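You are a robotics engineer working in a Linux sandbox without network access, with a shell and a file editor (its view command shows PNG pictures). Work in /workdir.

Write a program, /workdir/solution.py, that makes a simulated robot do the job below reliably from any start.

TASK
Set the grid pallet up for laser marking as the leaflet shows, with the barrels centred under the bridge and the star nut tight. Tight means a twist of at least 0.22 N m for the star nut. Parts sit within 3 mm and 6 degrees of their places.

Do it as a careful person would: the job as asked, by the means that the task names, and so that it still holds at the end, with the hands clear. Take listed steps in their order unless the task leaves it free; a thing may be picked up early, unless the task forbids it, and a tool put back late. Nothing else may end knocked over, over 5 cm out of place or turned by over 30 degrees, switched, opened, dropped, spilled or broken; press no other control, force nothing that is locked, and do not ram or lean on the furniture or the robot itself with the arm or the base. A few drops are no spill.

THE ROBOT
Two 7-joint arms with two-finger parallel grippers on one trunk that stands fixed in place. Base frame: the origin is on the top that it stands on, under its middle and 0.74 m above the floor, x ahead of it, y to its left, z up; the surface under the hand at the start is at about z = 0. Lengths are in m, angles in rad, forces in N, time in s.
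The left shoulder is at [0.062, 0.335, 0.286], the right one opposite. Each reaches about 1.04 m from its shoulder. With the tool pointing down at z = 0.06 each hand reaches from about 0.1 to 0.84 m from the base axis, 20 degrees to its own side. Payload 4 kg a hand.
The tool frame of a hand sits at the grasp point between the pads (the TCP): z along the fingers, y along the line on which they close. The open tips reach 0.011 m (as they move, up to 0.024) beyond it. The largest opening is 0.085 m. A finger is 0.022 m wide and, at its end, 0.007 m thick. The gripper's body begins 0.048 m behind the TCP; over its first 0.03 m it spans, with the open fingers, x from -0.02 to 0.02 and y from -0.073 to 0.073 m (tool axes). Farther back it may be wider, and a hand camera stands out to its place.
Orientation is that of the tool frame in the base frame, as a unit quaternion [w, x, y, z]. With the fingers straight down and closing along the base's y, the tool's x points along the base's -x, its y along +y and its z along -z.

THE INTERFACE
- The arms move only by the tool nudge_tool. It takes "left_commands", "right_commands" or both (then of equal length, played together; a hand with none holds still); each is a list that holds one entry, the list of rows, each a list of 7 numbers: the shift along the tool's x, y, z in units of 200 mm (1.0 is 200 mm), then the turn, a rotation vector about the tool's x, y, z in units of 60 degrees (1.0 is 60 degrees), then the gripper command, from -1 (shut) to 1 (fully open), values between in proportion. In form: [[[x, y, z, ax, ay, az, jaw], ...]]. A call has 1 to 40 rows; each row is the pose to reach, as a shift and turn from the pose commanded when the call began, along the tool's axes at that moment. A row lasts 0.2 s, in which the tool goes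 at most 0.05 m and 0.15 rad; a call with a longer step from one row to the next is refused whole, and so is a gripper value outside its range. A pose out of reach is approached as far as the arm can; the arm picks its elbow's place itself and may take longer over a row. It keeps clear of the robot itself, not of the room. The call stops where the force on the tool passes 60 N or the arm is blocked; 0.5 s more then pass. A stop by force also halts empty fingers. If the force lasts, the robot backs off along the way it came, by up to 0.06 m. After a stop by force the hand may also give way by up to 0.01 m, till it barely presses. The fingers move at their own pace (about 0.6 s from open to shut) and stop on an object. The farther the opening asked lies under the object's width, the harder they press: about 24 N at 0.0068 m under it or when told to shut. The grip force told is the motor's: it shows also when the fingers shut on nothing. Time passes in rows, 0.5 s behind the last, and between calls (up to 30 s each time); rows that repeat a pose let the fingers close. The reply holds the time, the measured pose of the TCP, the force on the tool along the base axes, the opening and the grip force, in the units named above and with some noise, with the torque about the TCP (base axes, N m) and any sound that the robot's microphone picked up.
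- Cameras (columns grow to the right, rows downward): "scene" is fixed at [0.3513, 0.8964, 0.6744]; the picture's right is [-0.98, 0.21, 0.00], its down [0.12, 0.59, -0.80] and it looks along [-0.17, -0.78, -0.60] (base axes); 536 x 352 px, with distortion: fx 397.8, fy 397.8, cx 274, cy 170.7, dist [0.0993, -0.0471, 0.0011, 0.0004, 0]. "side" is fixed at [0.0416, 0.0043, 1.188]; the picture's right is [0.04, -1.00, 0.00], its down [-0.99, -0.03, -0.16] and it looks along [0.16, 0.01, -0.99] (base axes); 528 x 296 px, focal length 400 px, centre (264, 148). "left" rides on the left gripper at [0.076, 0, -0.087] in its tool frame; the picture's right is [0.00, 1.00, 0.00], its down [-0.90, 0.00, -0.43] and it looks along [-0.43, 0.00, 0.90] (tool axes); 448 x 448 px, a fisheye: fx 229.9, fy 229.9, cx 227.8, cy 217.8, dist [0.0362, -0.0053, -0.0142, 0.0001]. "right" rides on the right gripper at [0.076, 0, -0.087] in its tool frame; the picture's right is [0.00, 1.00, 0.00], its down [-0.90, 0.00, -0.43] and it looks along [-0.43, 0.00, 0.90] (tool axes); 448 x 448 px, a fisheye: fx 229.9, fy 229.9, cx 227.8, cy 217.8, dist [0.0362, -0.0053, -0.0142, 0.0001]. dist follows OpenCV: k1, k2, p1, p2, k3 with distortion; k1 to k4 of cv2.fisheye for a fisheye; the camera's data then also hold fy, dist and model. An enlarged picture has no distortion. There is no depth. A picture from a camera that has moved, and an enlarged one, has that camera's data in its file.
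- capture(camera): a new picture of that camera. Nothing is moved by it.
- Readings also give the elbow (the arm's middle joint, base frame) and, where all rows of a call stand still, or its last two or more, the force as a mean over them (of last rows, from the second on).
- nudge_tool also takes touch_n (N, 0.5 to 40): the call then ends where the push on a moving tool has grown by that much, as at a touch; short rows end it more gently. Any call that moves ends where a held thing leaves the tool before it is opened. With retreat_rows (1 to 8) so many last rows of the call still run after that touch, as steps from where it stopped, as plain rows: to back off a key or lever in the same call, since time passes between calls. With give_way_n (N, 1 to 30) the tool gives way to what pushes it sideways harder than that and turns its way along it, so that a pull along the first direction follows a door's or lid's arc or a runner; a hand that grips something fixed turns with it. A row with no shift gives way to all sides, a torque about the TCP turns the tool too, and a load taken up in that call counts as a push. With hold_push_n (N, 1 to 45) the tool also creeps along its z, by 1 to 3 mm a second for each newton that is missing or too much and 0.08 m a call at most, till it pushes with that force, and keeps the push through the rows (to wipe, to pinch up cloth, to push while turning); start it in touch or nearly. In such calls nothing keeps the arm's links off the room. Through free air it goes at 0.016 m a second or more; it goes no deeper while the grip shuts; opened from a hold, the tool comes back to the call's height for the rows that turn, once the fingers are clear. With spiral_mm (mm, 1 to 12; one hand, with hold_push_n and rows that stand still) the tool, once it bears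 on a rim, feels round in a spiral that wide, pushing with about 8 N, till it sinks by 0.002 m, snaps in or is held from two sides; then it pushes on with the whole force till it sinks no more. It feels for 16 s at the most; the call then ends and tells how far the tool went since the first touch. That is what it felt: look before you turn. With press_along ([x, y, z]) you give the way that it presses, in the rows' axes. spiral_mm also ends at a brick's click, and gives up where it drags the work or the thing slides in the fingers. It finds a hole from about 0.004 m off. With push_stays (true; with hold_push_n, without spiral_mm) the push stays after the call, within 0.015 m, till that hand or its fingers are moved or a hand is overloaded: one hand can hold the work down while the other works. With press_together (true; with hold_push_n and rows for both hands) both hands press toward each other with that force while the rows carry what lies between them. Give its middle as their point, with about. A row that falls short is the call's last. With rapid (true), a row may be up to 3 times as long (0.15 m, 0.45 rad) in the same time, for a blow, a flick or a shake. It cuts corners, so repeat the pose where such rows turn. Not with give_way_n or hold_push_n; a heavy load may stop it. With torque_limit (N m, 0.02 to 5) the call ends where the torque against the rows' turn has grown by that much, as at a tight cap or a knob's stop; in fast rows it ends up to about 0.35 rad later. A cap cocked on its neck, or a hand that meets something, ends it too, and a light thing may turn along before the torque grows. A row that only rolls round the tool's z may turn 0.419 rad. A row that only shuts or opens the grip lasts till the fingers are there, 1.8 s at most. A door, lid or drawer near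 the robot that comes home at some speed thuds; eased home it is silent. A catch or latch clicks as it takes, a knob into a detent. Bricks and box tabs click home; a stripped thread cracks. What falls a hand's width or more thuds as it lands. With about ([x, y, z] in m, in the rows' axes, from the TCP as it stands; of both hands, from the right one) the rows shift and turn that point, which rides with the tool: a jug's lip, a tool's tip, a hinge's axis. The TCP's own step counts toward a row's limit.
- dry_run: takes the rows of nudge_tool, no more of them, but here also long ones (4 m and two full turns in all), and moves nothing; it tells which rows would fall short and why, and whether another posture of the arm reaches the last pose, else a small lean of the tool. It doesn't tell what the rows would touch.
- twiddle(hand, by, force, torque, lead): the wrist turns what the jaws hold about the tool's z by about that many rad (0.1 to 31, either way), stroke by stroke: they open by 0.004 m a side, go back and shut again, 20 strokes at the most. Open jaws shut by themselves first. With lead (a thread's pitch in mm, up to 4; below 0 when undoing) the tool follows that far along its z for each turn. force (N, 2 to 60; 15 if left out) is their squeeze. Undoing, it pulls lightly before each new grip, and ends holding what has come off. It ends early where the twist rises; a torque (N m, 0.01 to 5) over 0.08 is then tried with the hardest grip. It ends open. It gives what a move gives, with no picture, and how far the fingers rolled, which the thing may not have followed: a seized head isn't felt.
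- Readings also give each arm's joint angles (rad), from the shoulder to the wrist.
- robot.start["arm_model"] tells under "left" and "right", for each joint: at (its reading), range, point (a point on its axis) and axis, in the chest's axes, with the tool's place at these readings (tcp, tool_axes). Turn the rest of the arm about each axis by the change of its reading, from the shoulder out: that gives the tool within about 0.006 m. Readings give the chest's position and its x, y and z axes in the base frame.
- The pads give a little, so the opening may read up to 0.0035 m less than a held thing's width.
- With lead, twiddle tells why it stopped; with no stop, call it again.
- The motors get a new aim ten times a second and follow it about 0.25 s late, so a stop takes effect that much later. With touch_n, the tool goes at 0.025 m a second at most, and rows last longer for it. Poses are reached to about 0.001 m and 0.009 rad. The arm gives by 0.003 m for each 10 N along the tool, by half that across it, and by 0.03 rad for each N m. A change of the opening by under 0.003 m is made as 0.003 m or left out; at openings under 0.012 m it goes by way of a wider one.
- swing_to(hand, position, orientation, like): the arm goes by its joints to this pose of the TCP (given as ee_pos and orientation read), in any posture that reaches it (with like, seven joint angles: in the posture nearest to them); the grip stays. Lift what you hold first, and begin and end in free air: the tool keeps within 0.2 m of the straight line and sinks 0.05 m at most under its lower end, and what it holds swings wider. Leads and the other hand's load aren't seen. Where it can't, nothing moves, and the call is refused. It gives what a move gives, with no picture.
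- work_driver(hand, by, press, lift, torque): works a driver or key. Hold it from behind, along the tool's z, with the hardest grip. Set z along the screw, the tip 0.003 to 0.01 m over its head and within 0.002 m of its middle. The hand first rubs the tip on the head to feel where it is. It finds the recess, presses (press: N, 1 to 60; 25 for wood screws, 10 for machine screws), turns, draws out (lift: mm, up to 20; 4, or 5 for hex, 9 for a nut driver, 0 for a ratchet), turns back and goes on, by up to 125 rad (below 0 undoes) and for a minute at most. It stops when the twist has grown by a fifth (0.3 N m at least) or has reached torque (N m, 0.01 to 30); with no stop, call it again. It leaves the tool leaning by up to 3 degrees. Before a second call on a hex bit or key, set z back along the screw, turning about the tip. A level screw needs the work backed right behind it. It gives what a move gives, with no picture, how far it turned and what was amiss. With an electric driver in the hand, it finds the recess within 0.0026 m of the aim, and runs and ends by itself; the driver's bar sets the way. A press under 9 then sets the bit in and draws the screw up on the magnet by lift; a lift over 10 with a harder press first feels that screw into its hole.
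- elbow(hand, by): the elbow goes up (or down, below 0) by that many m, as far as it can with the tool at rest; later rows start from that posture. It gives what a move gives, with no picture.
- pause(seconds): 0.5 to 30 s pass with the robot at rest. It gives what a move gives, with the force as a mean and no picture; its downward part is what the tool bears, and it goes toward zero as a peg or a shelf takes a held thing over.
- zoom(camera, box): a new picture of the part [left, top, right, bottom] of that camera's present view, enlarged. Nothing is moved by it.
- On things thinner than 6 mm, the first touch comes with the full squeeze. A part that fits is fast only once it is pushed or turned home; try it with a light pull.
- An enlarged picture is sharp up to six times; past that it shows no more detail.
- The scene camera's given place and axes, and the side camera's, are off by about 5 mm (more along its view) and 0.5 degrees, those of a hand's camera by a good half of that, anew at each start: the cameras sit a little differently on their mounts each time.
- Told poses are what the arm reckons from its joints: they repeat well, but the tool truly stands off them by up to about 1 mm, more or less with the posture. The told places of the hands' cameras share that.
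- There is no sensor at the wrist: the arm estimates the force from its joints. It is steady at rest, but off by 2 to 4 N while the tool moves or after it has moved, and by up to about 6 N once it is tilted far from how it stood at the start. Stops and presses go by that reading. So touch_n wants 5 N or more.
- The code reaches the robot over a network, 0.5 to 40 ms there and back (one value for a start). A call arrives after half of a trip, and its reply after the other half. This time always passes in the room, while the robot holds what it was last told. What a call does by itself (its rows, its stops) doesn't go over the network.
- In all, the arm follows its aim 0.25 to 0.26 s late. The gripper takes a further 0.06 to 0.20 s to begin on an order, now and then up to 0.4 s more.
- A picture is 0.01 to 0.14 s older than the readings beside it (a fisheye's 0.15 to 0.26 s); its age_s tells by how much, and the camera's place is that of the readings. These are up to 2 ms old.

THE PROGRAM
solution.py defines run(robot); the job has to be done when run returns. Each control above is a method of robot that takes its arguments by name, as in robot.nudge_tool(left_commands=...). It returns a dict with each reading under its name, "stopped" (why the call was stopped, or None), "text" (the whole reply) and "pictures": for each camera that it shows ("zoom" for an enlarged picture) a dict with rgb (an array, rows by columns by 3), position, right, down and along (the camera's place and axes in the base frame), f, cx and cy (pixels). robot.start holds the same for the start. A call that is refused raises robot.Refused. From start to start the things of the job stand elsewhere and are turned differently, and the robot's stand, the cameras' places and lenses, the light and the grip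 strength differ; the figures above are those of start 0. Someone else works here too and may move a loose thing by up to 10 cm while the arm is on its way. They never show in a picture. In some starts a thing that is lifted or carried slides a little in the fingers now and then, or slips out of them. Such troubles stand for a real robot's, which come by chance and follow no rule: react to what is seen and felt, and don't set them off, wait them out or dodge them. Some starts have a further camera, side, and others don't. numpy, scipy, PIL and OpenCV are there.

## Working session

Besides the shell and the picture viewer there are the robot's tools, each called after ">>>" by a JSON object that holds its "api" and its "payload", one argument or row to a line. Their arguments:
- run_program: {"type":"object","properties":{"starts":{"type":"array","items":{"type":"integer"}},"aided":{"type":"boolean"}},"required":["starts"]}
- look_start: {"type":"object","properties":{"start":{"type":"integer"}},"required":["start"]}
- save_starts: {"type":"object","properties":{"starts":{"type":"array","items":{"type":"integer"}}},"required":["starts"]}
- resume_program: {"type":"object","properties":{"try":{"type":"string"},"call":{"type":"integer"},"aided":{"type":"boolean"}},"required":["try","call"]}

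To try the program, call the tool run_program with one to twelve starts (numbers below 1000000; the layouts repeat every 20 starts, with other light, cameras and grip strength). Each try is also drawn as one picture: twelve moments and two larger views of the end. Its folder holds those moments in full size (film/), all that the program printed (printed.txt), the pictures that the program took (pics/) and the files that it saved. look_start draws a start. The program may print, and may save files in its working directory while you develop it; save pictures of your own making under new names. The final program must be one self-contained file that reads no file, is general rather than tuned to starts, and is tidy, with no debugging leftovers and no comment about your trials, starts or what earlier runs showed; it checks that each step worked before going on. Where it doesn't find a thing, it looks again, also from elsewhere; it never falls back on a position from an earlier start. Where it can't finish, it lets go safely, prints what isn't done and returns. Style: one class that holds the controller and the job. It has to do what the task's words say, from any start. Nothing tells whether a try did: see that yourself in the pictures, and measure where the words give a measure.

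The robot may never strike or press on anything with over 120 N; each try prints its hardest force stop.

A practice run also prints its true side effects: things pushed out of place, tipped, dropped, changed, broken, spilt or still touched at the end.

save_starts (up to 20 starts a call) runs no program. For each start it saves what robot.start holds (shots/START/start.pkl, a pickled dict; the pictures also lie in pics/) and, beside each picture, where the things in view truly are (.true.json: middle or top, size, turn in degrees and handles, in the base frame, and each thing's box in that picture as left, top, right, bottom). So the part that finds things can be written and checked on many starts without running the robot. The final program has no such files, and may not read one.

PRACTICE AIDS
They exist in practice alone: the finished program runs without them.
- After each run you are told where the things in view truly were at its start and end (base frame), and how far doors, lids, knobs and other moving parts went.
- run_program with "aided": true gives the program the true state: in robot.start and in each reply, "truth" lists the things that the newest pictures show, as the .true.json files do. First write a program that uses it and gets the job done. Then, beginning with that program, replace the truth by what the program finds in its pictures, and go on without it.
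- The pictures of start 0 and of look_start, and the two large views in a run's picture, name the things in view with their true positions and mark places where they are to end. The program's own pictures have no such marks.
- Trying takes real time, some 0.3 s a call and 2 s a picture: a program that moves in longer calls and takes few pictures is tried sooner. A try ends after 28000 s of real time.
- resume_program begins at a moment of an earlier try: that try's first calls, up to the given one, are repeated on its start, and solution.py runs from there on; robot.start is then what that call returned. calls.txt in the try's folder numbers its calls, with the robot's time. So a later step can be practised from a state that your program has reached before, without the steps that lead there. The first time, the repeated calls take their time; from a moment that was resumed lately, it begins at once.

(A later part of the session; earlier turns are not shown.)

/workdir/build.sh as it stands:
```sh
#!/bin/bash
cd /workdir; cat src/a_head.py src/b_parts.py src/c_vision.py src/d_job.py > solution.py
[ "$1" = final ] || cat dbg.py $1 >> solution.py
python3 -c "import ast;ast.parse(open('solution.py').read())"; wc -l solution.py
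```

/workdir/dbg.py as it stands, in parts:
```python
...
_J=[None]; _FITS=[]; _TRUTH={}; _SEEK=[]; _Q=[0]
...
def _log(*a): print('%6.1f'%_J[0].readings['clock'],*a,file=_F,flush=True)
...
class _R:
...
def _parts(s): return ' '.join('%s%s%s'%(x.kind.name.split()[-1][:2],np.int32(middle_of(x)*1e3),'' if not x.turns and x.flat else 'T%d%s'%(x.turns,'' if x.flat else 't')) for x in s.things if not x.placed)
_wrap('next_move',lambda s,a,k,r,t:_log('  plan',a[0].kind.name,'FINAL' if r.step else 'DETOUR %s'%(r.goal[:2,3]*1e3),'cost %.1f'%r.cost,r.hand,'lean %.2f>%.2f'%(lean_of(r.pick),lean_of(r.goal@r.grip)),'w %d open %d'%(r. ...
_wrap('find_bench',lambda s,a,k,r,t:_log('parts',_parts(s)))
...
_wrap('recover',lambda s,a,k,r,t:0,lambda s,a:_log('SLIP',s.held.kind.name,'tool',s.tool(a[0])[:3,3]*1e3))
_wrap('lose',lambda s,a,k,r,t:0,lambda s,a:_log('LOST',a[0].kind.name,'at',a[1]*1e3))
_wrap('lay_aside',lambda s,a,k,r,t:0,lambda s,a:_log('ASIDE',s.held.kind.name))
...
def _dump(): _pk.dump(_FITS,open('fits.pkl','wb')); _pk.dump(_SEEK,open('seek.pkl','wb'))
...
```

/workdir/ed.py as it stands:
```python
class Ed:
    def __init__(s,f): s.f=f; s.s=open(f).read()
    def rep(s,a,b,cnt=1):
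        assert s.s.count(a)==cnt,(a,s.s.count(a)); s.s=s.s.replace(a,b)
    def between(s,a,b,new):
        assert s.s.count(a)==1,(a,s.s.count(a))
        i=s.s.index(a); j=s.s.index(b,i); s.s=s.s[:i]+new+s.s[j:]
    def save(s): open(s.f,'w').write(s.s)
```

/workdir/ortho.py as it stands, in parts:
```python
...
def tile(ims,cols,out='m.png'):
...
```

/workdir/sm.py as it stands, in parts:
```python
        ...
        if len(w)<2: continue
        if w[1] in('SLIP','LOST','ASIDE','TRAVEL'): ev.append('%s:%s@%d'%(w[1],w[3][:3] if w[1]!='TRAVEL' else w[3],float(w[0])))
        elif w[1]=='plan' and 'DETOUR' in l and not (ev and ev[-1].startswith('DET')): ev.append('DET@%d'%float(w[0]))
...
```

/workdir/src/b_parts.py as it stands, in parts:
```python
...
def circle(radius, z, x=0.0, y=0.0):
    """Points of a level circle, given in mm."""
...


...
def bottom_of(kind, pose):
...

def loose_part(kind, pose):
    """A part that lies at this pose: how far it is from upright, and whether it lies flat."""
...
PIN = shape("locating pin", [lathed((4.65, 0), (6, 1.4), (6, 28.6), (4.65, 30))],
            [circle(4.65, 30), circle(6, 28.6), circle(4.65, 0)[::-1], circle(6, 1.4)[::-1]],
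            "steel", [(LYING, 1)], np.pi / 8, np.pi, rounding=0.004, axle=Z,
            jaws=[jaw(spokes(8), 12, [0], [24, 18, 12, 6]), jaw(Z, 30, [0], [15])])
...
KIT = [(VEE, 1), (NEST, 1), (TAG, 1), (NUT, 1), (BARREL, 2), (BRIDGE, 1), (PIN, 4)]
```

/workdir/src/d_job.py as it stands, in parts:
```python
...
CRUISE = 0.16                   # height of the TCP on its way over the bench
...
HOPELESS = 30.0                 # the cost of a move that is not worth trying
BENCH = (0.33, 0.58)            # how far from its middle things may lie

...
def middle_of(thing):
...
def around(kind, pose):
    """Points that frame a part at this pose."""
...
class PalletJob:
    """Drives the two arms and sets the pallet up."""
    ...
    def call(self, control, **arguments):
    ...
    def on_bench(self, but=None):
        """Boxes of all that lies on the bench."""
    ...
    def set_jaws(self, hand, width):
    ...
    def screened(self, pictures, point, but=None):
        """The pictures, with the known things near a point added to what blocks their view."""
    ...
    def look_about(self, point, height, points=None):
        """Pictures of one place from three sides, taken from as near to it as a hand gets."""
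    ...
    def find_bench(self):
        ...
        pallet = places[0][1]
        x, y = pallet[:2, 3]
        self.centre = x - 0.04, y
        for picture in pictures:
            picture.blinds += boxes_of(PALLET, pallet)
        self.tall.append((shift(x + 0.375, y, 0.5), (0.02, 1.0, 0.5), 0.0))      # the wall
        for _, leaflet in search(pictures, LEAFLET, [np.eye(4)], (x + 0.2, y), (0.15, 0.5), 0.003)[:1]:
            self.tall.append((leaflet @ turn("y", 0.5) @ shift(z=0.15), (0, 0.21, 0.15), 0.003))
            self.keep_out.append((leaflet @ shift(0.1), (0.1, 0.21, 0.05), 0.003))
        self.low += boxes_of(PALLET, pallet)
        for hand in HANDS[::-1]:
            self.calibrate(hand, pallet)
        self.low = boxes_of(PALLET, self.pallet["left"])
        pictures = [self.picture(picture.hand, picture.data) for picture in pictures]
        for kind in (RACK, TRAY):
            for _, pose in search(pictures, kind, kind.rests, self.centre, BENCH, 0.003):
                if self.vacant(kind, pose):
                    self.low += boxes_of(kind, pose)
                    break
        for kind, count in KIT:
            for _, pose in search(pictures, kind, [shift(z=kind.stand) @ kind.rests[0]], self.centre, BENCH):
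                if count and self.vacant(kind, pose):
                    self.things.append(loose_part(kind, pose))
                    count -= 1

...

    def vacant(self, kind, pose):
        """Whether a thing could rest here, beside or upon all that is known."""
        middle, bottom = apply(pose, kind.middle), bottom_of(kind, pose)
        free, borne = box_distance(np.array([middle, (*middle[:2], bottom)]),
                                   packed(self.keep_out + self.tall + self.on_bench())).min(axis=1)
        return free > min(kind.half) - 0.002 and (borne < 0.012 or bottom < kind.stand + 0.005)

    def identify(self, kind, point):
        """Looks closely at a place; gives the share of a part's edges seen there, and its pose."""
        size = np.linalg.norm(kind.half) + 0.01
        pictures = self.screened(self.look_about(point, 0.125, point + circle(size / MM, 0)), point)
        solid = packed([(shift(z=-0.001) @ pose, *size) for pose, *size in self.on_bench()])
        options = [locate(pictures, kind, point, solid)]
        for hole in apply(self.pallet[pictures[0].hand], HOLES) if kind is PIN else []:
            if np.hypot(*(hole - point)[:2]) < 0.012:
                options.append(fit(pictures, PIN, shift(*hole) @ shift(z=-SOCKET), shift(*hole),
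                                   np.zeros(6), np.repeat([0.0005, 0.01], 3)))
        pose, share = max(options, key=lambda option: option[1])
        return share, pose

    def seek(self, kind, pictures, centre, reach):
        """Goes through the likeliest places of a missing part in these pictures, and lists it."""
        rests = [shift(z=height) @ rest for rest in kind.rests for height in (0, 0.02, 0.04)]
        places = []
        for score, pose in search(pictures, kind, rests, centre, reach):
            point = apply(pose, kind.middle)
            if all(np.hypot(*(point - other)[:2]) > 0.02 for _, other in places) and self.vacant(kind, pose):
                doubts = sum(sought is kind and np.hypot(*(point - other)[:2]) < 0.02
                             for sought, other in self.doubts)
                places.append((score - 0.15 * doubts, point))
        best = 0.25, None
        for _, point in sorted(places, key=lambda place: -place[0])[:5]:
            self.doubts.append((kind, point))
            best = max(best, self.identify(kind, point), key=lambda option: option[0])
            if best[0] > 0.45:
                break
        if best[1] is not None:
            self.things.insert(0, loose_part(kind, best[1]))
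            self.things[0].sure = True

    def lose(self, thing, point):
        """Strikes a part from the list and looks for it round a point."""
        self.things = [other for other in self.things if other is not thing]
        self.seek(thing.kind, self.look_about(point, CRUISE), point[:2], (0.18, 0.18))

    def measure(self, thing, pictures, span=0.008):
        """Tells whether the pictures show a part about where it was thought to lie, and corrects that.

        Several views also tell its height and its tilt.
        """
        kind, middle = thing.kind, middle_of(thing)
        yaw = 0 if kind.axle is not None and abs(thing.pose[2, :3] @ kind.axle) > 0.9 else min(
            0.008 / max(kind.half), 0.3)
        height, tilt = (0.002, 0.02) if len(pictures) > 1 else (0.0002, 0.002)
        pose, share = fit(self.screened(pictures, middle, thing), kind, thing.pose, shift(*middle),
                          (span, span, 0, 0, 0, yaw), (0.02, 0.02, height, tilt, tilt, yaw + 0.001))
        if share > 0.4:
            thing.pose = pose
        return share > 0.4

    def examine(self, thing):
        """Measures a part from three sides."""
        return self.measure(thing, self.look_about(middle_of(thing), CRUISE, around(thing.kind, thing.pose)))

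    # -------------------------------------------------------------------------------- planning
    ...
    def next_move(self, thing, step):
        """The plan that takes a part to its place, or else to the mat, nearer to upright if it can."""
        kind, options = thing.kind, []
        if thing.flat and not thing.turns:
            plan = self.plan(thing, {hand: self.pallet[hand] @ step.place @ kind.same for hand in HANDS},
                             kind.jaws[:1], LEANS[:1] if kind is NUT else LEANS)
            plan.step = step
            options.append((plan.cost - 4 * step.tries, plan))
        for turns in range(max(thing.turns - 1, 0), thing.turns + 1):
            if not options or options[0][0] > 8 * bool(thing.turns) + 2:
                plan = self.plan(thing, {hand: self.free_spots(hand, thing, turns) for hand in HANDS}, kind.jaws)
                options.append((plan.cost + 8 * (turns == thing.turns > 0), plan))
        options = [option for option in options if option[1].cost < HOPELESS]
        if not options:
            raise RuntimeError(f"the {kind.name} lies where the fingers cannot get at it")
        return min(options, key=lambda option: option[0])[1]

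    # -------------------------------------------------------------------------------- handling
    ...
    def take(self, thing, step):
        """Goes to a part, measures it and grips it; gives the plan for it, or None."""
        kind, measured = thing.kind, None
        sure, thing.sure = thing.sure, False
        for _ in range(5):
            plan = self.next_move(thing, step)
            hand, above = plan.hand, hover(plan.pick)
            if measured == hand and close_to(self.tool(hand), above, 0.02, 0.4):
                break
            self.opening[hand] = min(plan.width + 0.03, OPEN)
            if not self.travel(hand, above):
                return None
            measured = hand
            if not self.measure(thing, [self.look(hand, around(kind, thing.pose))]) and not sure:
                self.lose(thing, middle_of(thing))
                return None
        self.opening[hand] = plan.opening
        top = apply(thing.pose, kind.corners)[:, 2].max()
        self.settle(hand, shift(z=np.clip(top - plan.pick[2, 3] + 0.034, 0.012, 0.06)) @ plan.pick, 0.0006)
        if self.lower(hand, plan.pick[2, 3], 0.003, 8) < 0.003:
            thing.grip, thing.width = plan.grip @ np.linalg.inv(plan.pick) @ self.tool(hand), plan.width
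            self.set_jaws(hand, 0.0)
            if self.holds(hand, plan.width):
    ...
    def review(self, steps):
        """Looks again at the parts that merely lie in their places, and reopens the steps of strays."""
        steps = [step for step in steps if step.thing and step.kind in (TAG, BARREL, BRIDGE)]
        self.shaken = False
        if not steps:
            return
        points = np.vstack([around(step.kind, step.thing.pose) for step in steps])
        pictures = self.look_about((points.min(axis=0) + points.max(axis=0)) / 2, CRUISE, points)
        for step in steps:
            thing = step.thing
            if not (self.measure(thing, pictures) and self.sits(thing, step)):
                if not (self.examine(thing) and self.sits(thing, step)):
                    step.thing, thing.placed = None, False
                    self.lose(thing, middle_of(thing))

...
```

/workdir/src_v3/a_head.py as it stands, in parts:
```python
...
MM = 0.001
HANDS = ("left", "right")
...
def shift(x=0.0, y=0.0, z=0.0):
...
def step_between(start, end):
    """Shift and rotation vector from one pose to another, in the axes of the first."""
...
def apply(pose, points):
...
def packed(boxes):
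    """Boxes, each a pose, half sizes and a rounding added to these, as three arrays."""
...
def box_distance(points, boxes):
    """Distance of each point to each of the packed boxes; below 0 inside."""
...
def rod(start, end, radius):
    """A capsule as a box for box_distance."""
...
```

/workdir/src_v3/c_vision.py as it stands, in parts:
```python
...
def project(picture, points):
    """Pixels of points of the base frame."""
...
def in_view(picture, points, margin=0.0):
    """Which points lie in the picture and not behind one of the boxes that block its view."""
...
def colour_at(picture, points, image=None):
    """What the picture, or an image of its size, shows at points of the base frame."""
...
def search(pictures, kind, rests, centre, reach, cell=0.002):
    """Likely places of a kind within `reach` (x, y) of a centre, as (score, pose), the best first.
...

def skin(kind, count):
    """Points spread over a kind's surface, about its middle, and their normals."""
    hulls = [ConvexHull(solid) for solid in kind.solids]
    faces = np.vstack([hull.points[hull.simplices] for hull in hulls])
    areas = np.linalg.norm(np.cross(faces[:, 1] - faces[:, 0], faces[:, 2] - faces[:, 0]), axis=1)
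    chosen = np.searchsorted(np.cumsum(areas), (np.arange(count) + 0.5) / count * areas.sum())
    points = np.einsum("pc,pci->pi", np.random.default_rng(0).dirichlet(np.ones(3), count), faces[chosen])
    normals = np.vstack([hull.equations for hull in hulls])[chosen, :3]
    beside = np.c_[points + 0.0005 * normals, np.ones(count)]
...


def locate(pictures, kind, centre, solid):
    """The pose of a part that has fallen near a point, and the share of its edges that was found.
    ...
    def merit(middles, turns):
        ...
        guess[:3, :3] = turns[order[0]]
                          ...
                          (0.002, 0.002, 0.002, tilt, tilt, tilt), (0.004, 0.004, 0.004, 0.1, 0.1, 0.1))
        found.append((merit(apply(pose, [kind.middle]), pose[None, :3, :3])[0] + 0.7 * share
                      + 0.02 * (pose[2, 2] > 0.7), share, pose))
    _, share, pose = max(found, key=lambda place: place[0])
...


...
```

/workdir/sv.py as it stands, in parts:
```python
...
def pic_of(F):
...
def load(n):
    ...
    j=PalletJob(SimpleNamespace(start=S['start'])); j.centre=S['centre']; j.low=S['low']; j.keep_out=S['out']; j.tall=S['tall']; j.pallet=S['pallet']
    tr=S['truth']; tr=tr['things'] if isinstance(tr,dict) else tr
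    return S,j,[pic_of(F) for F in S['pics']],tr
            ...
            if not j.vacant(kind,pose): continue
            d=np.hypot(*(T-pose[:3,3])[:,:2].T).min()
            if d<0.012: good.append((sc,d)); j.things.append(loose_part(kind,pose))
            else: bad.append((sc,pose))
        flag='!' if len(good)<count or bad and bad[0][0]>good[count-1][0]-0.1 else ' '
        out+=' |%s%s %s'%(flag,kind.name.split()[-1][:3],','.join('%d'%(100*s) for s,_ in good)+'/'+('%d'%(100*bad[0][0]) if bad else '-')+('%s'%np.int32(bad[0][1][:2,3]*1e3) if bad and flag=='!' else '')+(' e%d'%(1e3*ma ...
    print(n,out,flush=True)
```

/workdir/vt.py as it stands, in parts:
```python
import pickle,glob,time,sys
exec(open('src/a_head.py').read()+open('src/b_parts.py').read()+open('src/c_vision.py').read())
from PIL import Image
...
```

```bash
cd /workdir && python3 - <<'E'
from ed import Ed
e=Ed('src/d_job.py')
e.between('    def vacant(self','    def identify(self','''    def vacant(self, kind, pose):
        """Whether a thing could rest here, beside or upon all that is known."""
        middle, bottom = apply(pose, kind.middle), bottom_of(kind, pose)
        free = box_distance(middle[None], packed(self.keep_out + self.tall + self.on_bench())).min()
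        borne = box_distance(np.array([(*middle[:2], bottom)]), packed(self.on_bench())).min()
        return free > min(kind.half) - 0.002 and (borne < 0.012 or bottom < kind.stand + 0.005)

''')
e.between('    def seek(self','    def lose(self','''    def likely_places(self, kind, pictures, centre, reach):
        """Where these pictures may show a missing part, the likeliest place first."""
        rests = [shift(z=height) @ rest for rest in kind.rests for height in {0, kind.stand, 0.02, 0.04}]
        places = []
        for score, pose in search(pictures, kind, rests, centre, reach):
            point = apply(pose, kind.middle)
            if all(np.hypot(*(point - other)[:2]) > 0.02 for _, other in places) and self.vacant(kind, pose):
                doubts = sum(sought is kind and np.hypot(*(point - other)[:2]) < 0.02
                             for sought, other in self.doubts)
                places.append((score - 0.15 * doubts, point))
        return sorted(places, key=lambda place: -place[0])

    def seek(self, kind, pictures, centre, reach):
        """Goes through the likeliest places of a missing part in these pictures, and lists it."""
        best = 0.25, None
        for _, point in self.likely_places(kind, pictures, centre, reach)[:5]:
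            self.doubts.append((kind, point))
            best = max(best, self.identify(kind, point), key=lambda option: option[0])
            if best[0] > 0.45:
                break
        if best[1] is not None:
            self.things.insert(0, loose_part(kind, best[1]))
            self.things[0].sure = True

''')
e.rep('self.keep_out.append((leaflet @ shift(0.1), (0.1, 0.21, 0.05), 0.003))','self.keep_out.append((leaflet @ shift(0.1), (0.1, 0.21, 0.08), 0.012))')
e.save()
E
cat > sk.py <<'E'
exec(open('sv.py').read().split("if __name__")[0])
from multiprocessing import Pool
KS={k.name:k for k,_ in KIT}
CASES=[]
for f in sorted(glob.glob('runs/017_*/drops.pkl')):
    n=int(f.split('start')[1].split('/')[0])%20
    for d in pickle.load(open(f,'rb')): CASES.append((n,d))
def case(i):
    n,d=CASES[i]; S=pickle.load(open(glob.glob('runs/0*_start%d/sv.pkl'%(100+n))[0],'rb'))
    j=PalletJob(SimpleNamespace(start=S['start'])); j.centre=S['centre']; j.low=S['low']; j.keep_out=S['out']; j.tall=S['tall']; j.pallet={h:d['pallet'] for h in HANDS}
    stud=apply(d['pallet'],(.02,-.04,0)); j.low.append(rod(stud,stud+(0,0,.081),.004))
    j.things=[SimpleNamespace(kind=KS[nm],pose=P,placed=pl) for nm,P,pl in d['things']]
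    return j,KS[d['kind']],[pic_of(z) for z in d['wide']],d
def one(i):
    j,k,W,d=case(i); c=np.array(d['true']['centre']); t0=time.process_time()
    C=j.likely_places(k,W,d['at'][:2],(.18,.18)); E=[np.hypot(*(p-c)[:2]) for s,p in C]; n=next((m for m,e in enumerate(E) if e<.015),-1)
    return '%2d %-6s t%-3d at %s rank %d score %.2f e%.0f | %s cpu %.0f'%(i,k.name[-6:],d['true']['tilt'],np.int32((c-d['pallet'][:3,3])*1e3),n,C[n][0],E[n]*1e3,' '.join('%.2f%s'%(s,np.int32((p-d['pallet'][:3,3])*1e3)) for m,(s,p) in enumerate(C[:3]) if m!=n),time.process_time()-t0)
if __name__=='__main__':
    for r in Pool(2).map(one,[int(a) for a in sys.argv[1:]] or range(len(CASES))): print(r)
E
python3 sk.py
```

```text
 0  block t0   at [ 42 348  14] rank 0 score 0.90 e2 | 0.35[ 61 358  74] 0.30[ 23 274  74] cpu 1
 1 e nest t0   at [-58  26  51] rank 0 score 0.79 e3 | 0.42[-40  34  79] 0.41[-46  54  59] cpu 1
 2 nk tag t10  at [-54 -70  31] rank 0 score 0.86 e4 |  cpu 0
 3 barrel t90  at [ 17 -69  29] rank 1 score 0.52 e6 | 0.59[-34  62  29] 0.52[  19 -141   44] cpu 0
 4 barrel t90  at [ 25 -63  29] rank 1 score 0.51 e12 | 0.56[-32  61  29] 0.48[  3 -94  29] cpu 0
 5 bridge t13  at [  53 -141   20] rank 0 score 0.77 e4 | 0.50[ -26 -210   47] 0.41[-22 -60  30] cpu 0
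 6 ar nut t170 at [-70 -49  49] rank 0 score 0.61 e10 |  cpu 0
 7 bridge t126 at [  81 -161   16] rank 0 score 0.86 e3 | 0.61[ -47 -199   47] 0.56[-25  16  30] cpu 0
 8 ar nut t180 at [  30 -152   13] rank 0 score 0.91 e3 |  cpu 0
 9 ng pin t0   at [11 26 35] rank 0 score 0.80 e1 | 0.75[-119    0   35] 0.74[ 138 -153   15] cpu 0
10 ng pin t0   at [-15 -64  35] rank 1 score 0.75 e1 | 0.82[10 26 35] 0.52[   0 -139   15] cpu 0
11 ng pin t90  at [-73  72  26] rank 0 score 0.82 e1 | 0.76[ 9 25 35] 0.71[-16 -64  35] cpu 0
12 ng pin t0   at [-60  70  35] rank -1 score 0.23 e162 | 0.77[-16 -65  35] 0.67[-76  72  26] 0.67[-96 204  26] cpu 0
13  block t0   at [-62  79  34] rank 0 score 0.92 e3 | 0.42[-15  87  74] 0.35[-13  59  74] cpu 1
14 e nest t21  at [-14  74  43] rank 0 score 0.88 e2 | 0.32[-13  26  59] 0.29[ 6 24 33] cpu 1
15 nk tag t0   at [-44 -68  22] rank 0 score 0.96 e2 | 0.34[-66 -38  21] 0.22[  67 -148   21] cpu 0
16 barrel t90  at [  24 -180    9] rank 0 score 0.74 e1 | 0.62[  17 -155   35] 0.58[-18  -1  29] cpu 0
17 barrel t73  at [ -3 -62  38] rank 8 score 0.45 e6 | 0.81[ 111 -183   44] 0.76[  25 -181    9] 0.61[ 139 -157   18] cpu 0
18 bridge t0   at [  63 -262   10] rank 0 score 0.79 e1 | 0.52[ -15 -330   47] 0.46[ -35 -294   47] cpu 0
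19 ar nut t0   at [  41 -148   13] rank 0 score 0.96 e1 | 0.27[-28 -83  37] 0.24[-18 -39  37] cpu 0
20  block t0   at [-94 163  14] rank 0 score 0.91 e2 | 0.37[-35 178  74] 0.36[-115  108   74] cpu 1
21 e nest t0   at [-34  73  33] rank 0 score 0.90 e1 | 0.36[-77  66  79] 0.27[-47  14  33] cpu 1
22 nk tag t13  at [-55 -49  34] rank 0 score 0.86 e4 |  cpu 0
23 barrel t90  at [  42 -187    9] rank 0 score 0.78 e1 | 0.49[  20 -160    9] 0.46[-1  3 29] cpu 0
24 barrel t180 at [ 30 -60  55] rank 0 score 0.70 e1 | 0.58[  46 -182   35] 0.57[  28 -150   35] cpu 0
25 bridge t164 at [  16 -164   21] rank 0 score 0.76 e1 | 0.74[ -47 -265   47] 0.53[ -49 -231   10] cpu 0
26 ar nut t58  at [ 14 -77  35] rank 0 score 0.75 e2 |  cpu 0
27 nk tag t4   at [-50 -31  48] rank 0 score 0.65 e12 |  cpu 0
28 barrel t65  at [-24 -67  42] rank 14 score 0.36 e5 | 0.55[ 21 101  44] 0.53[ 7  5 55] 0.51[-38 -92  29] cpu 0
29 barrel t90  at [ 15 -10  53] rank 25 score 0.28 e13 | 0.73[ 109 -180   35] 0.65[-178  161   44] 0.52[-96 161  35] cpu 0
30 bridge t180 at [-128 -129   10] rank 0 score 0.77 e5 | 0.45[-20 -44  49] 0.44[-114 -100   47] cpu 0
31 ar nut t180 at [ -24 -216   13] rank 0 score 0.92 e4 |  cpu 0
```

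```bash
cd /workdir && cat > sk2.py <<'E'
exec(open('sk.py').read().split("if __name__=='__main__':\n    for r")[0])
ims=[]
for i in map(int,sys.argv[1:]):
    j,k,W,d=case(i); c=np.array(d['true']['centre'])
    for p in W:
        q=project(p,c)
        for im in (np.uint8(np.clip(p.rgb,0,255)),np.uint8(np.dstack([p.maps[k.colour]]*3)*255)):
            ims.append(cv2.resize(cv2.getRectSubPix(im,(160,160),tuple(q)),(220,220),interpolation=cv2.INTER_CUBIC))
tile(ims,6)
E
python3 sk2.py 3 17 28 29
```

```text
(no output)
```

View /workdir/m.png

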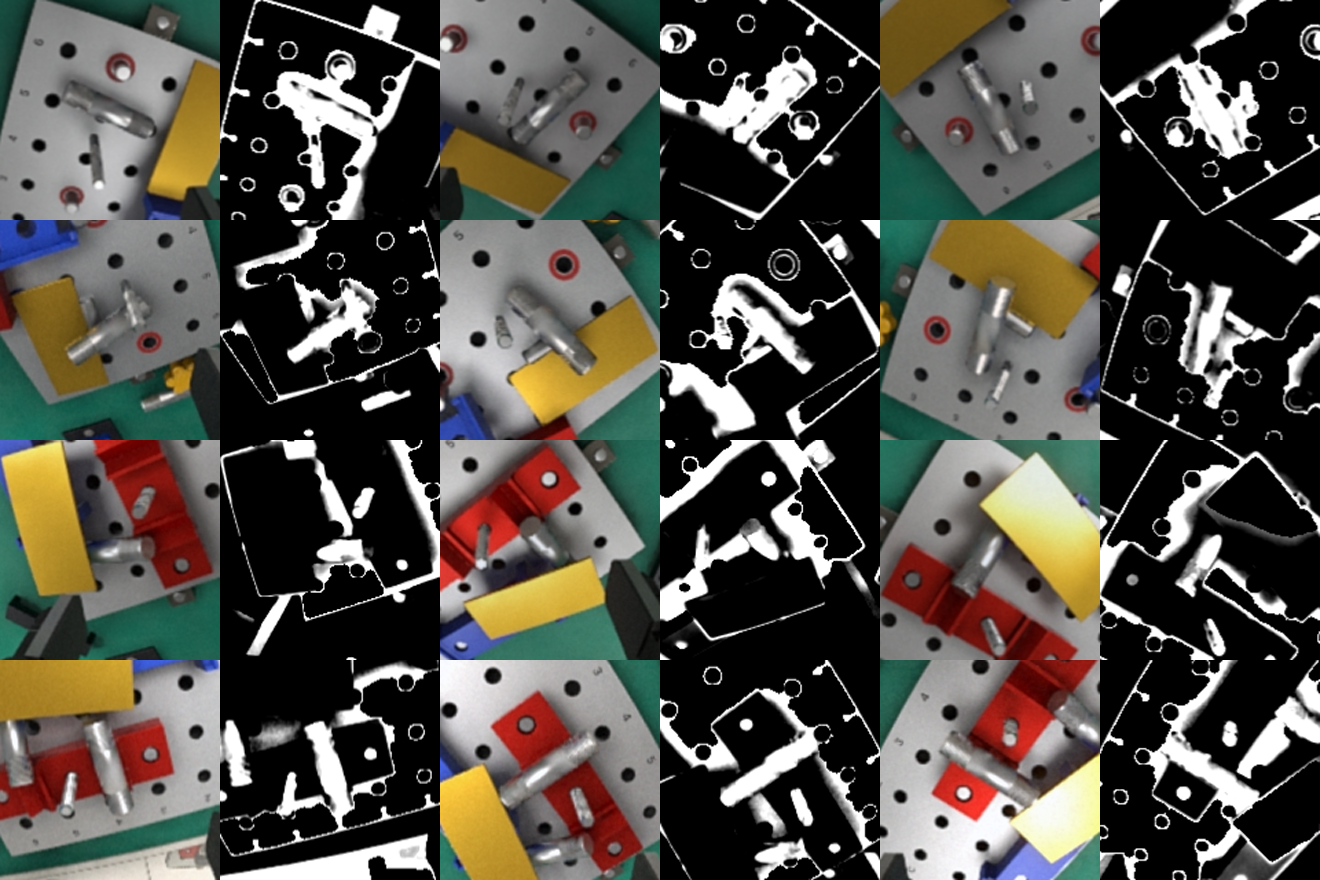

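```bash
cd /workdir && cat > sk3.py <<'E'
exec(open('sk.py').read().split("if __name__=='__main__':\n    for r")[0])
def one(i):
    j,k,W,d=case(i); c=np.array(d['true']['centre']); t0=time.process_time()
    C=j.likely_places(k,W,d['at'][:2],(.18,.18))[:8]+[(0,c+(.004,.003,0))]
    solid=packed([(shift(z=-0.001)@pose,*size) for pose,*size in j.on_bench()]); out=[]
    for s,p in C:
        P,sh=locate(j.screened(W,p),k,p,solid); m=apply(P,k.middle)
        other=min(np.linalg.norm(m-t['centre']) for t in d['all'] if t['name']==k.name)
        out.append('%s%d/%d'%('*' if np.linalg.norm(m-c)<.008 else '+' if other<.008 else '',s*100,sh*100))
    return '%2d %-6s t%-3d '%(i,k.name[-6:],d['true']['tilt'])+' '.join(out)+' cpu %.0f'%(time.process_time()-t0)
for r in Pool(2).map(one,[int(a) for a in sys.argv[1:]] or range(len(CASES))): print(r)
E
python3 sk3.py 3 4 9 10 11 12 16 17 23 24 28 29 5 25
```

```text
 3 barrel t90  59/29 *52/56 52/38 50/40 41/93 41/23 38/33 37/37 *0/56 cpu 25
 4 barrel t90  55/45 *50/43 +48/44 48/44 47/34 44/27 44/40 41/47 *0/43 cpu 24
 9 ng pin t0   *80/47 +75/85 74/32 70/65 59/62 39/24 37/26 +37/89 *0/47 cpu 30
10 ng pin t0   +82/52 *74/35 52/61 47/15 37/24 +29/50 25/50 24/0 *0/36 cpu 30
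11 ng pin t90  *82/62 +76/52 +71/38 67/62 54/56 44/65 38/61 34/50 *0/62 cpu 31
12 ng pin t0   +76/38 +66/58 66/63 +65/49 51/49 49/39 43/70 31/46 +0/58 cpu 31
16 barrel t90  *73/74 62/51 58/36 50/29 42/37 40/62 39/38 38/43 *0/74 cpu 23
17 barrel t73  80/36 +75/77 60/43 55/70 50/46 48/45 44/32 44/46 *0/54 cpu 23
23 barrel t90  *78/64 *49/64 45/36 45/95 44/88 44/92 42/27 41/61 *0/64 cpu 26
24 barrel t180 *70/37 +58/64 57/51 52/58 46/67 43/27 40/87 38/32 *0/40 cpu 25
28 barrel t65  55/31 52/50 51/33 50/40 45/39 43/31 43/37 42/33 0/40 cpu 34
29 barrel t90  73/26 64/7 51/42 50/56 49/38 49/45 47/47 44/47 *0/67 cpu 31
 5 bridge t13  *77/81 50/22 41/57 *40/70 33/44 32/67 32/17 31/23 *0/81 cpu 36
25 bridge t164 *75/83 74/29 52/36 51/50 49/0 42/0 *41/83 40/0 *0/83 cpu 35
```

```bash
cd /workdir && python3 - <<'E'
from ed import Ed
e=Ed('src/c_vision.py')
e.rep('''        found.append((merit(apply(pose, [kind.middle]), pose[None, :3, :3])[0] + 0.7 * share
''','''        shown = np.mean([in_view(picture, apply(pose, body + kind.middle)) for picture in pictures])
        share *= min(shown / 0.6, 1.0)
        locate.dbg = getattr(locate,'dbg',{}); locate.dbg[share]=(merit(apply(pose, [kind.middle]), pose[None, :3, :3])[0],shown)
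        found.append((merit(apply(pose, [kind.middle]), pose[None, :3, :3])[0] + 0.7 * share
''')
e.save()
E
cat > sk4.py <<'E'
exec(open('sk.py').read().split("if __name__=='__main__':\n    for r")[0])
def one(i):
    j,k,W,d=case(i); c=np.array(d['true']['centre']); Z=[pic_of(z) for z in d['zoom']]
    solid=packed([(shift(z=-0.001)@pose,*size) for pose,*size in j.on_bench()]); out=[]
    P,sh=locate(j.screened(Z,c),k,c+(.003,-.003,0),solid); m=apply(P,k.middle)
    return '%2d %-6s t%-3d e%d sh %.2f merit %.2f shown %.2f'%(i,k.name[-6:],d['true']['tilt'],1e3*np.linalg.norm(m-c),sh,*locate.dbg[sh])
FF=[(f,F) for f in glob.glob('runs/018_*/fits.pkl') for F in pickle.load(open(f,'rb')) if 'solid' in F]
def two(i):
    f,F=FF[i]; k=KS[F['kind']]; P,sh=locate([pic_of(p) for p in F['all']],k,F['centre'],F['solid']); m=apply(P,k.middle)
    e=min([np.linalg.norm(m-t['centre']) for t in F['truth'] if t['name']==k.name]+[1])
    return '%s %-6s %s e%d sh %.2f merit %.2f shown %.2f'%(f[14:16],k.name[-6:],np.int32(m*1e3),e*1e3,sh,*locate.dbg[sh])
with Pool(2) as p:
    R=p.map(one,range(len(CASES)))+p.map(two,range(len(FF)))
for a,b in itertools.zip_longest(R[::2],R[1::2]): print(a.ljust(60),b)
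E
python3 sk4.py
```

```text
 0  block t0   e0 sh 0.63 merit 0.81 shown 1.00               1 e nest t0   e2 sh 0.75 merit 0.84 shown 1.00
 2 nk tag t10  e1 sh 0.94 merit 1.56 shown 1.00               3 barrel t90  e1 sh 0.52 merit 1.04 shown 1.00
 4 barrel t90  e0 sh 0.47 merit 0.98 shown 0.95               5 bridge t13  e0 sh 0.71 merit 0.33 shown 1.00
 6 ar nut t170 e9 sh 0.25 merit 0.96 shown 1.00               7 bridge t126 e1 sh 0.71 merit 0.52 shown 0.99
 8 ar nut t180 e0 sh 0.67 merit 0.99 shown 1.00               9 ng pin t0   e0 sh 0.65 merit 0.21 shown 1.00
10 ng pin t0   e1 sh 0.57 merit 0.30 shown 1.00              11 ng pin t90  e1 sh 0.49 merit 0.79 shown 1.00
12 ng pin t0   e15 sh 0.44 merit 0.77 shown 1.00             13  block t0   e1 sh 0.56 merit 0.89 shown 1.00
14 e nest t21  e1 sh 0.73 merit 0.90 shown 1.00              15 nk tag t0   e0 sh 0.90 merit 1.55 shown 1.00
16 barrel t90  e1 sh 0.57 merit 0.46 shown 0.93              17 barrel t73  e0 sh 0.68 merit 0.81 shown 0.97
18 bridge t0   e0 sh 0.73 merit 0.23 shown 1.00              19 ar nut t0   e0 sh 0.79 merit 0.96 shown 1.00
20  block t0   e0 sh 0.68 merit 0.86 shown 1.00              21 e nest t0   e2 sh 0.67 merit 0.87 shown 1.00
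22 nk tag t13  e1 sh 0.90 merit 1.55 shown 1.00              23 barrel t90  e1 sh 0.53 merit 0.49 shown 1.00
24 barrel t180 e5 sh 0.29 merit 0.31 shown 0.95              25 bridge t164 e2 sh 0.77 merit 0.16 shown 1.00
26 ar nut t58  e0 sh 0.60 merit 0.65 shown 1.00              27 nk tag t4   e1 sh 0.90 merit 1.12 shown 1.00
28 barrel t65  e25 sh 0.33 merit 0.38 shown 0.69             29 barrel t90  e1 sh 0.66 merit 0.61 shown 0.89
30 bridge t180 e1 sh 0.69 merit 0.23 shown 1.00              31 ar nut t180 e1 sh 0.84 merit 0.98 shown 1.00
49 ng pin [ 515 -143   13] e389 sh 0.15 merit 0.20 shown 0.25 49 ng pin [ 309 -341   33] e465 sh 0.25 merit 0.58 shown 1.00
49 ng pin [664 -88  16] e485 sh 0.00 merit -0.00 shown 0.00  49 ng pin [482  22  44] e276 sh 0.29 merit 0.39 shown 0.66
49 ng pin [ 487 -136    5] e364 sh 0.16 merit 0.33 shown 0.33 49 ng pin [ 634 -145   15] e487 sh 0.13 merit 0.11 shown 0.67
49 ng pin [ 519 -141    6] e391 sh 0.12 merit 0.19 shown 0.25 49 ng pin [ 604 -117   13] e446 sh 0.00 merit 0.00 shown 0.27
49 ng pin [ 387 -142   13] e306 sh 0.08 merit 0.00 shown 0.19 49 ng pin [377  19   0] e182 sh 0.00 merit -0.13 shown 0.00
49 ng pin [657 -38  15] e460 sh 0.00 merit -0.00 shown 0.00  49 ng pin [391 -38  67] e234 sh 0.15 merit -0.06 shown 0.44
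49 ng pin [334  54   0] e127 sh 0.00 merit -0.13 shown 0.00  49 ng pin [655 -59  17] e465 sh 0.08 merit -0.08 shown 0.15
49 ng pin [657 -96  15] e482 sh 0.00 merit -0.00 shown 0.00  50 barrel [ 408 -517   37] e249 sh 0.18 merit -0.25 shown 0.87
50 barrel [ 290 -241   32] e15 sh 0.26 merit 0.05 shown 0.74 50 barrel [171 -97  32] e191 sh 0.17 merit -0.48 shown 0.78
50 barrel [ 301 -136  -15] e116 sh 0.00 merit -0.19 shown 0.00 50 barrel [ 287 -300   20] e3 sh 0.57 merit 0.51 shown 0.87
47 e nest [331 327  15] e3 sh 0.69 merit 0.91 shown 1.00     None
```

```bash
cd /workdir && python3 - <<'E'
from ed import Ed
e=Ed('src/c_vision.py')
e.rep('''        locate.dbg = getattr(locate,'dbg',{}); locate.dbg[share]=(merit(apply(pose, [kind.middle]), pose[None, :3, :3])[0],shown)
''','')
e.rep('''def skin(kind, count):''','''def mat_round(pictures, kind, pose):
    """The share of a ring round a thing on which one of the pictures shows the bare mat."""
    ring = circle(np.linalg.norm(kind.half) / MM, 0) + pose[:3, 3] * (1, 1, 0)
    return np.max([in_view(picture, ring) * colour_at(picture, ring, picture.maps["mat"])
                   for picture in pictures], axis=0).mean()


def skin(kind, count):''')
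e.save()
s=open('sv.py').read()
s=s.replace("            d=np.hypot(*(T-pose","            if kind is PIN: sc+=0.4*(mat_round(pics,kind,pose)-1)\n            d=np.hypot(*(T-pose").replace("flag='!'","good.sort(reverse=True); bad.sort(key=lambda b:-b[0]); flag='!'").replace("print(n,out,","print(n,out[out.rindex('|'):],")
s=s.replace("    tr=S['truth']","    j.keep_out[-1]=(j.keep_out[-1][0],(.1,.21,.08),.012)\n    tr=S['truth']")
open('sv.py','w').write(s)
E
(python3 sv.py 0 1 2 3 4 5 6 7 8 9 > o1.txt & python3 sv.py 10 11 12 13 14 15 16 17 18 19 > o2.txt; wait); cat o1.txt o2.txt
```

```text
0 |!pin 82,77,74,73/73[ 649 -580]
1 | pin 89,87,84,80/35
2 |!pin 90,86,84,66/62[ 587 -627]
3 | pin 87,82,76,66/39
4 | pin 84,84,83,82/46
5 | pin 84,84,76,69/40
6 | pin 84,83,76,68/45
7 | pin 80,80,80,67/36
8 | pin 86,84,82,79/59
9 | pin 84,83,79,72/38
10 |!pin 83,83,81,78/83[579 675]
11 |!pin 88,86,81,65/64[ 490 -773]
12 | pin 80,76,72,64/37
13 | pin 83,78,67,47/29
14 | pin 83,83,75,72/38
15 | pin 87,82,73,69/44
16 | pin 83,80,77,57/40
17 | pin 75,72,71,68/46
18 | pin 84,83,80,70/44
19 | pin 88,83,81,80/65
```

```bash
cd /workdir && python3 - <<'E'
from ed import Ed
e=Ed('src/d_job.py')
e.rep('BENCH = (0.33, 0.58) ','BENCH = (0.33, 0.55) ')
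e.rep('''            for _, pose in search(pictures, kind, [shift(z=kind.stand) @ kind.rests[0]], self.centre, BENCH):
''','''            places = search(pictures, kind, [shift(z=kind.stand) @ kind.rests[0]], self.centre, BENCH)
            places.sort(key=lambda place: -place[0] - 0.4 * mat_round(pictures, kind, place[1]))
            for _, pose in places:
''')
e.between('    def likely_places(self','    def measure(self','''    def seek(self, kind, pictures, centre, reach, hint=None):
        """Looks closely at the likeliest places of a missing part in these pictures, and lists it."""
        rests = [shift(z=height) @ rest for rest in kind.rests for height in {0, kind.stand, 0.02, 0.04}]
        found = [(score, apply(pose, kind.middle)) for score, pose in search(pictures, kind, rests, centre, reach)
                 if self.vacant(kind, pose)]
        places = []
        for score, point in sorted(found + [(0.6, hint)] * (hint is not None), key=lambda place: -place[0]):
            if all(np.hypot(*(point - other)[:2]) > 0.02 for _, other in places):
                doubts = sum(sought is kind and np.hypot(*(point - other)[:2]) < 0.02
                             for sought, other in self.doubts)
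                places.append((score - 0.15 * doubts, point))
        best = 0.3, None
        for _, point in sorted(places, key=lambda place: -place[0])[:5]:
            self.doubts.append((kind, point))
            best = max(best, self.identify(kind, point), key=lambda option: option[0])
            if best[0] > 0.45:
                break
        if best[1] is not None:
            self.things.insert(0, loose_part(kind, best[1]))
            self.things[0].sure = best[0] > 0.45

    def lose(self, thing, point=None):
        """Strikes a part from the list and looks for it where it was thought to be and round a point."""
        self.things = [other for other in self.things if other is not thing]
        point = middle_of(thing) if point is None else point
        self.seek(thing.kind, self.look_about(point, CRUISE), point[:2], (0.18, 0.18), middle_of(thing))

''')
e.s=e.s.replace('self.lose(thing, middle_of(thing))','self.lose(thing)')
e.rep('''        return self.measure(thing, self.look_about(middle_of(thing), CRUISE, around(thing.kind, thing.pose)))
''','''        points = around(thing.kind, thing.pose)
        return self.measure(thing, self.look_about(middle_of(thing), CRUISE, points), WIDELY)
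''')
e.rep('self.measure(thing, pictures) and self.sits','self.measure(thing, pictures, WIDELY) and self.sits')
e.rep('BENCH = (0.33','WIDELY = 0.016                  # how far from its place a part is sought that may have been moved\nBENCH = (0.33')
e.rep('''        if not options:
            raise RuntimeError(f"the {kind.name} lies where the fingers cannot get at it")
        return min(options, key=lambda option: option[0])[1]
''','''        return min(options, key=lambda option: option[0], default=(0, None))[1]
''')
e.rep('''            plan = self.next_move(thing, step)
            hand, above''','''            plan = self.next_move(thing, step)
            if plan is None:
                self.lose(thing)
                return None
            hand, above''')
e.rep('''        solid = packed([(shift(z=-0.001) @ pose, *size) for pose, *size in self.on_bench()])''','''        solid = packed([(shift(z=-0.001) @ pose, *sizes) for pose, *sizes in self.on_bench()])''')
e.save()
e=Ed('dbg.py')
e.rep("lambda s,a,k,r,t:_log('  plan',a[0]","lambda s,a,k,r,t:_log('  NOPLAN',a[0].kind.name) if r is None else _log('  plan',a[0]")
e.rep("_log('LOST',a[0].kind.name,'at',a[1]*1e3)","_log('LOST',a[0].kind.name,'at',middle_of(a[0])*1e3)")
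e.save()
e=Ed('sm.py'); e.rep("('SLIP','LOST','ASIDE','TRAVEL')","('SLIP','LOST','ASIDE','TRAVEL','NOPLAN','INJECT')"); e.rep("w[3][:3] if w[1]!='TRAVEL' else w[3]","w[3][:3] if w[1]!='TRAVEL' else w[3]"); e.save()
E
./build.sh; sed -n '/def test/,$p' tp.py | head -5; cat > judge.py <<'E'
# python3 judge.py RUN : judge by the last truths that the log's pictures saw (aided) -- crude
E
rm judge.py; cat runs/019_start100/calls.txt | head -5; ls runs/019_start100
```

```text
1490 solution.py
1 7.9 s swing_to
2 15.4 s swing_to
3 16.5 s nudge_tool
4 17.5 s pause
5 17.5 s capture
calls.txt
film
film.png
fits.pkl
log.txt
pics
printed.txt
seek.pkl
solution.py
sv.pkl
```

```bash
cd /workdir && grep -l "left the tool" runs/*/log.txt runs/*/printed.txt 2>/dev/null; for f in $(grep -l "left the tool" runs/*/log.txt); do echo $f; grep -B4 -A1 "left the tool" $f | cut -c1-170; done | head -50
```

```text
runs/013_start5/log.txt
runs/015_start1/log.txt
runs/017_start0/log.txt
runs/017_start2/log.txt
runs/012_start0/printed.txt
runs/013_start5/log.txt
 108.0    nudge {'touch_n': 8} ->  [161.1 121.6  42.1] F [1.1, 1.5, -0.3] w 32.3 
 110.1    lower left 0.1
 111.5    jaws 0.0 -> 12.2 N 30.5
 112.5    fit#7 ng pin share 0.63 step [-0.1 -0.3  0.   0.2 -1.6 -0. ] [160.3 121.4  15.1] yaw -90.0 tilt 0.6| true [160. 122.  15.] yaw -19.0 tilt 0
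 113.8    nudge {} -> row 11 (right hand): the held thing left the tool [268.5  91.5 159.5] F [1.0, 0.4, -0.8] w 0.0 
 116.4   TRAVEL right False [  137.7    32.8    77.     -7.8     3.1 -1089.6] elbow off 0.04
runs/015_start1/log.txt
 237.3    nudge {'touch_n': 8} ->  [478.  333.1  26.7] F [0.5, -0.6, 1.6] w 60.3 
 240.2    lower left -0.4
 241.6    jaws 0.0 -> 40.0 N 42.5
 242.6    fit#27  block share 0.78 step [ 0.7  0.6  0.  -0.  -0.1 -0.1] [478.4 333.1  13.9] yaw 25.1 tilt 0.1| true [478. 333.  14.] yaw 25.0 tilt 0
 244.0    nudge {} -> row 9 (left hand): the held thing left the tool [488.1 239.3 159.6] F [-0.2, -1.5, 0.5] w 0.0 
 246.0   TRAVEL left False [ -78.4  284.4   26.     0.8    6.7 1507.4] elbow off 0.11
runs/017_start0/log.txt
 277.0    nudge {'touch_n': 8} ->  [380.1 402.7  28.2] F [-0.7, 2.4, 3.3] w 59.7 
 279.9    lower left -0.1
 281.2    jaws 0.0 -> 40.0 N 23.1
 282.2    fit#29  block share 0.67 step [-1.  -0.2  0.  -0.1 -0.  -0.2] [377.3 401.5  13.9] yaw 34.1 tilt 0.2| true [378. 402.  14.] yaw -146.0 tilt 0
 283.5    nudge {} -> row 8 (left hand): the held thing left the tool [436.4 286.3  69.8] F [-0.7, 0.3, 1.5] w 1.9 
 285.6   TRAVEL left False [ -18.3  333.   -62.1  175.    -0.3 1450.3] elbow off 0.20
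runs/017_start2/log.txt
 122.7    nudge {'touch_n': 8} ->  [101.9  41.2  42. ] F [-0.7, -1.0, -0.8] w 32.0 
 124.9    lower left -1.1
 126.2    jaws 0.0 -> 12.0 N 42.0
 127.2    fit#9 ng pin share 0.54 step [ 0.1 -0.8  0.1  0.6 -0.8 -0. ] [100.3  39.6  15.8] yaw -90.0 tilt 0.0| true [101.  40.  15.] yaw 85.0 tilt 1
 128.4    nudge {} -> row 14 (right hand): the held thing left the tool [341.9 -29.6  80.5] F [-0.5, -0.3, 0.5] w 0.0 
 131.8   TRAVEL right False [ 0.4 -0.4 -1.5 -0.   3.  -3.5] elbow off 0.11
```

```bash
cd /workdir && cat > x_slip.py <<'E'

def run(robot):
    j=PalletJob(_R(robot)); _J[0]=j
    rng=np.random.default_rng(int(abs(robot.start['left_ee_pos'][0])*1e4)+int(robot.start['pictures']['left']['rgb'].sum()))
    PROB={'locating pin':.2,'vee block':.4,'plate nest':.4,'blank tag':.5,'sensor barrel':.45,'clamp bridge':.5,'star nut':.5}
    done=set(); tr0=PalletJob.travel; f0=PalletJob.follow; st={'armed':False}
    sd0=PalletJob.set_down
    def set_down(s,hand,goal,step=None):
        st['armed']=step is not None and id(step) not in done and rng.random()<PROB[s.held.kind.name]
        if step is not None: done.add(id(step))
        return sd0(s,hand,goal,step)
    def travel(s,hand,goal):
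        st['in']=st['armed'] and s.held is not None and s.held.hand==hand; return tr0(s,hand,goal)
    def follow(s,hand,poses,**o):
        if not(st['armed'] and s.held and s.held.hand==hand and sys._getframe(1).f_code.co_name=='travel'): return f0(s,hand,poses,**o)
        st['armed']=False; n=len(poses); k=int(min(rng.integers(max(n//3,2),n+2),n-1))
        if k>30: f0(s,hand,poses[:k-20]); poses=poses[k-20:]; k=20
        tool=s.tool(hand); P=(list(poses)+[poses[-1]]*2)[:k+2]
        rows=[[*(step_between(tool,p)/np.repeat([.2,np.pi/3],3)).tolist(),-1 if i<k-1 else 1] for i,p in enumerate(P)]
        s.call('nudge_tool',**{hand+'_commands':[rows]}); s.set_jaws(hand,0.0)
        _log('INJECT',s.held.kind.name,'row',k,'of',n); return False
    PalletJob.set_down=set_down; PalletJob.follow=follow
    try: j.run()
    except Exception:
        import traceback; traceback.print_exc(file=_sys.stdout)
    _dump()
sys=_sys
E
./build.sh x_slip.py
```

```text
1517 solution.py
```

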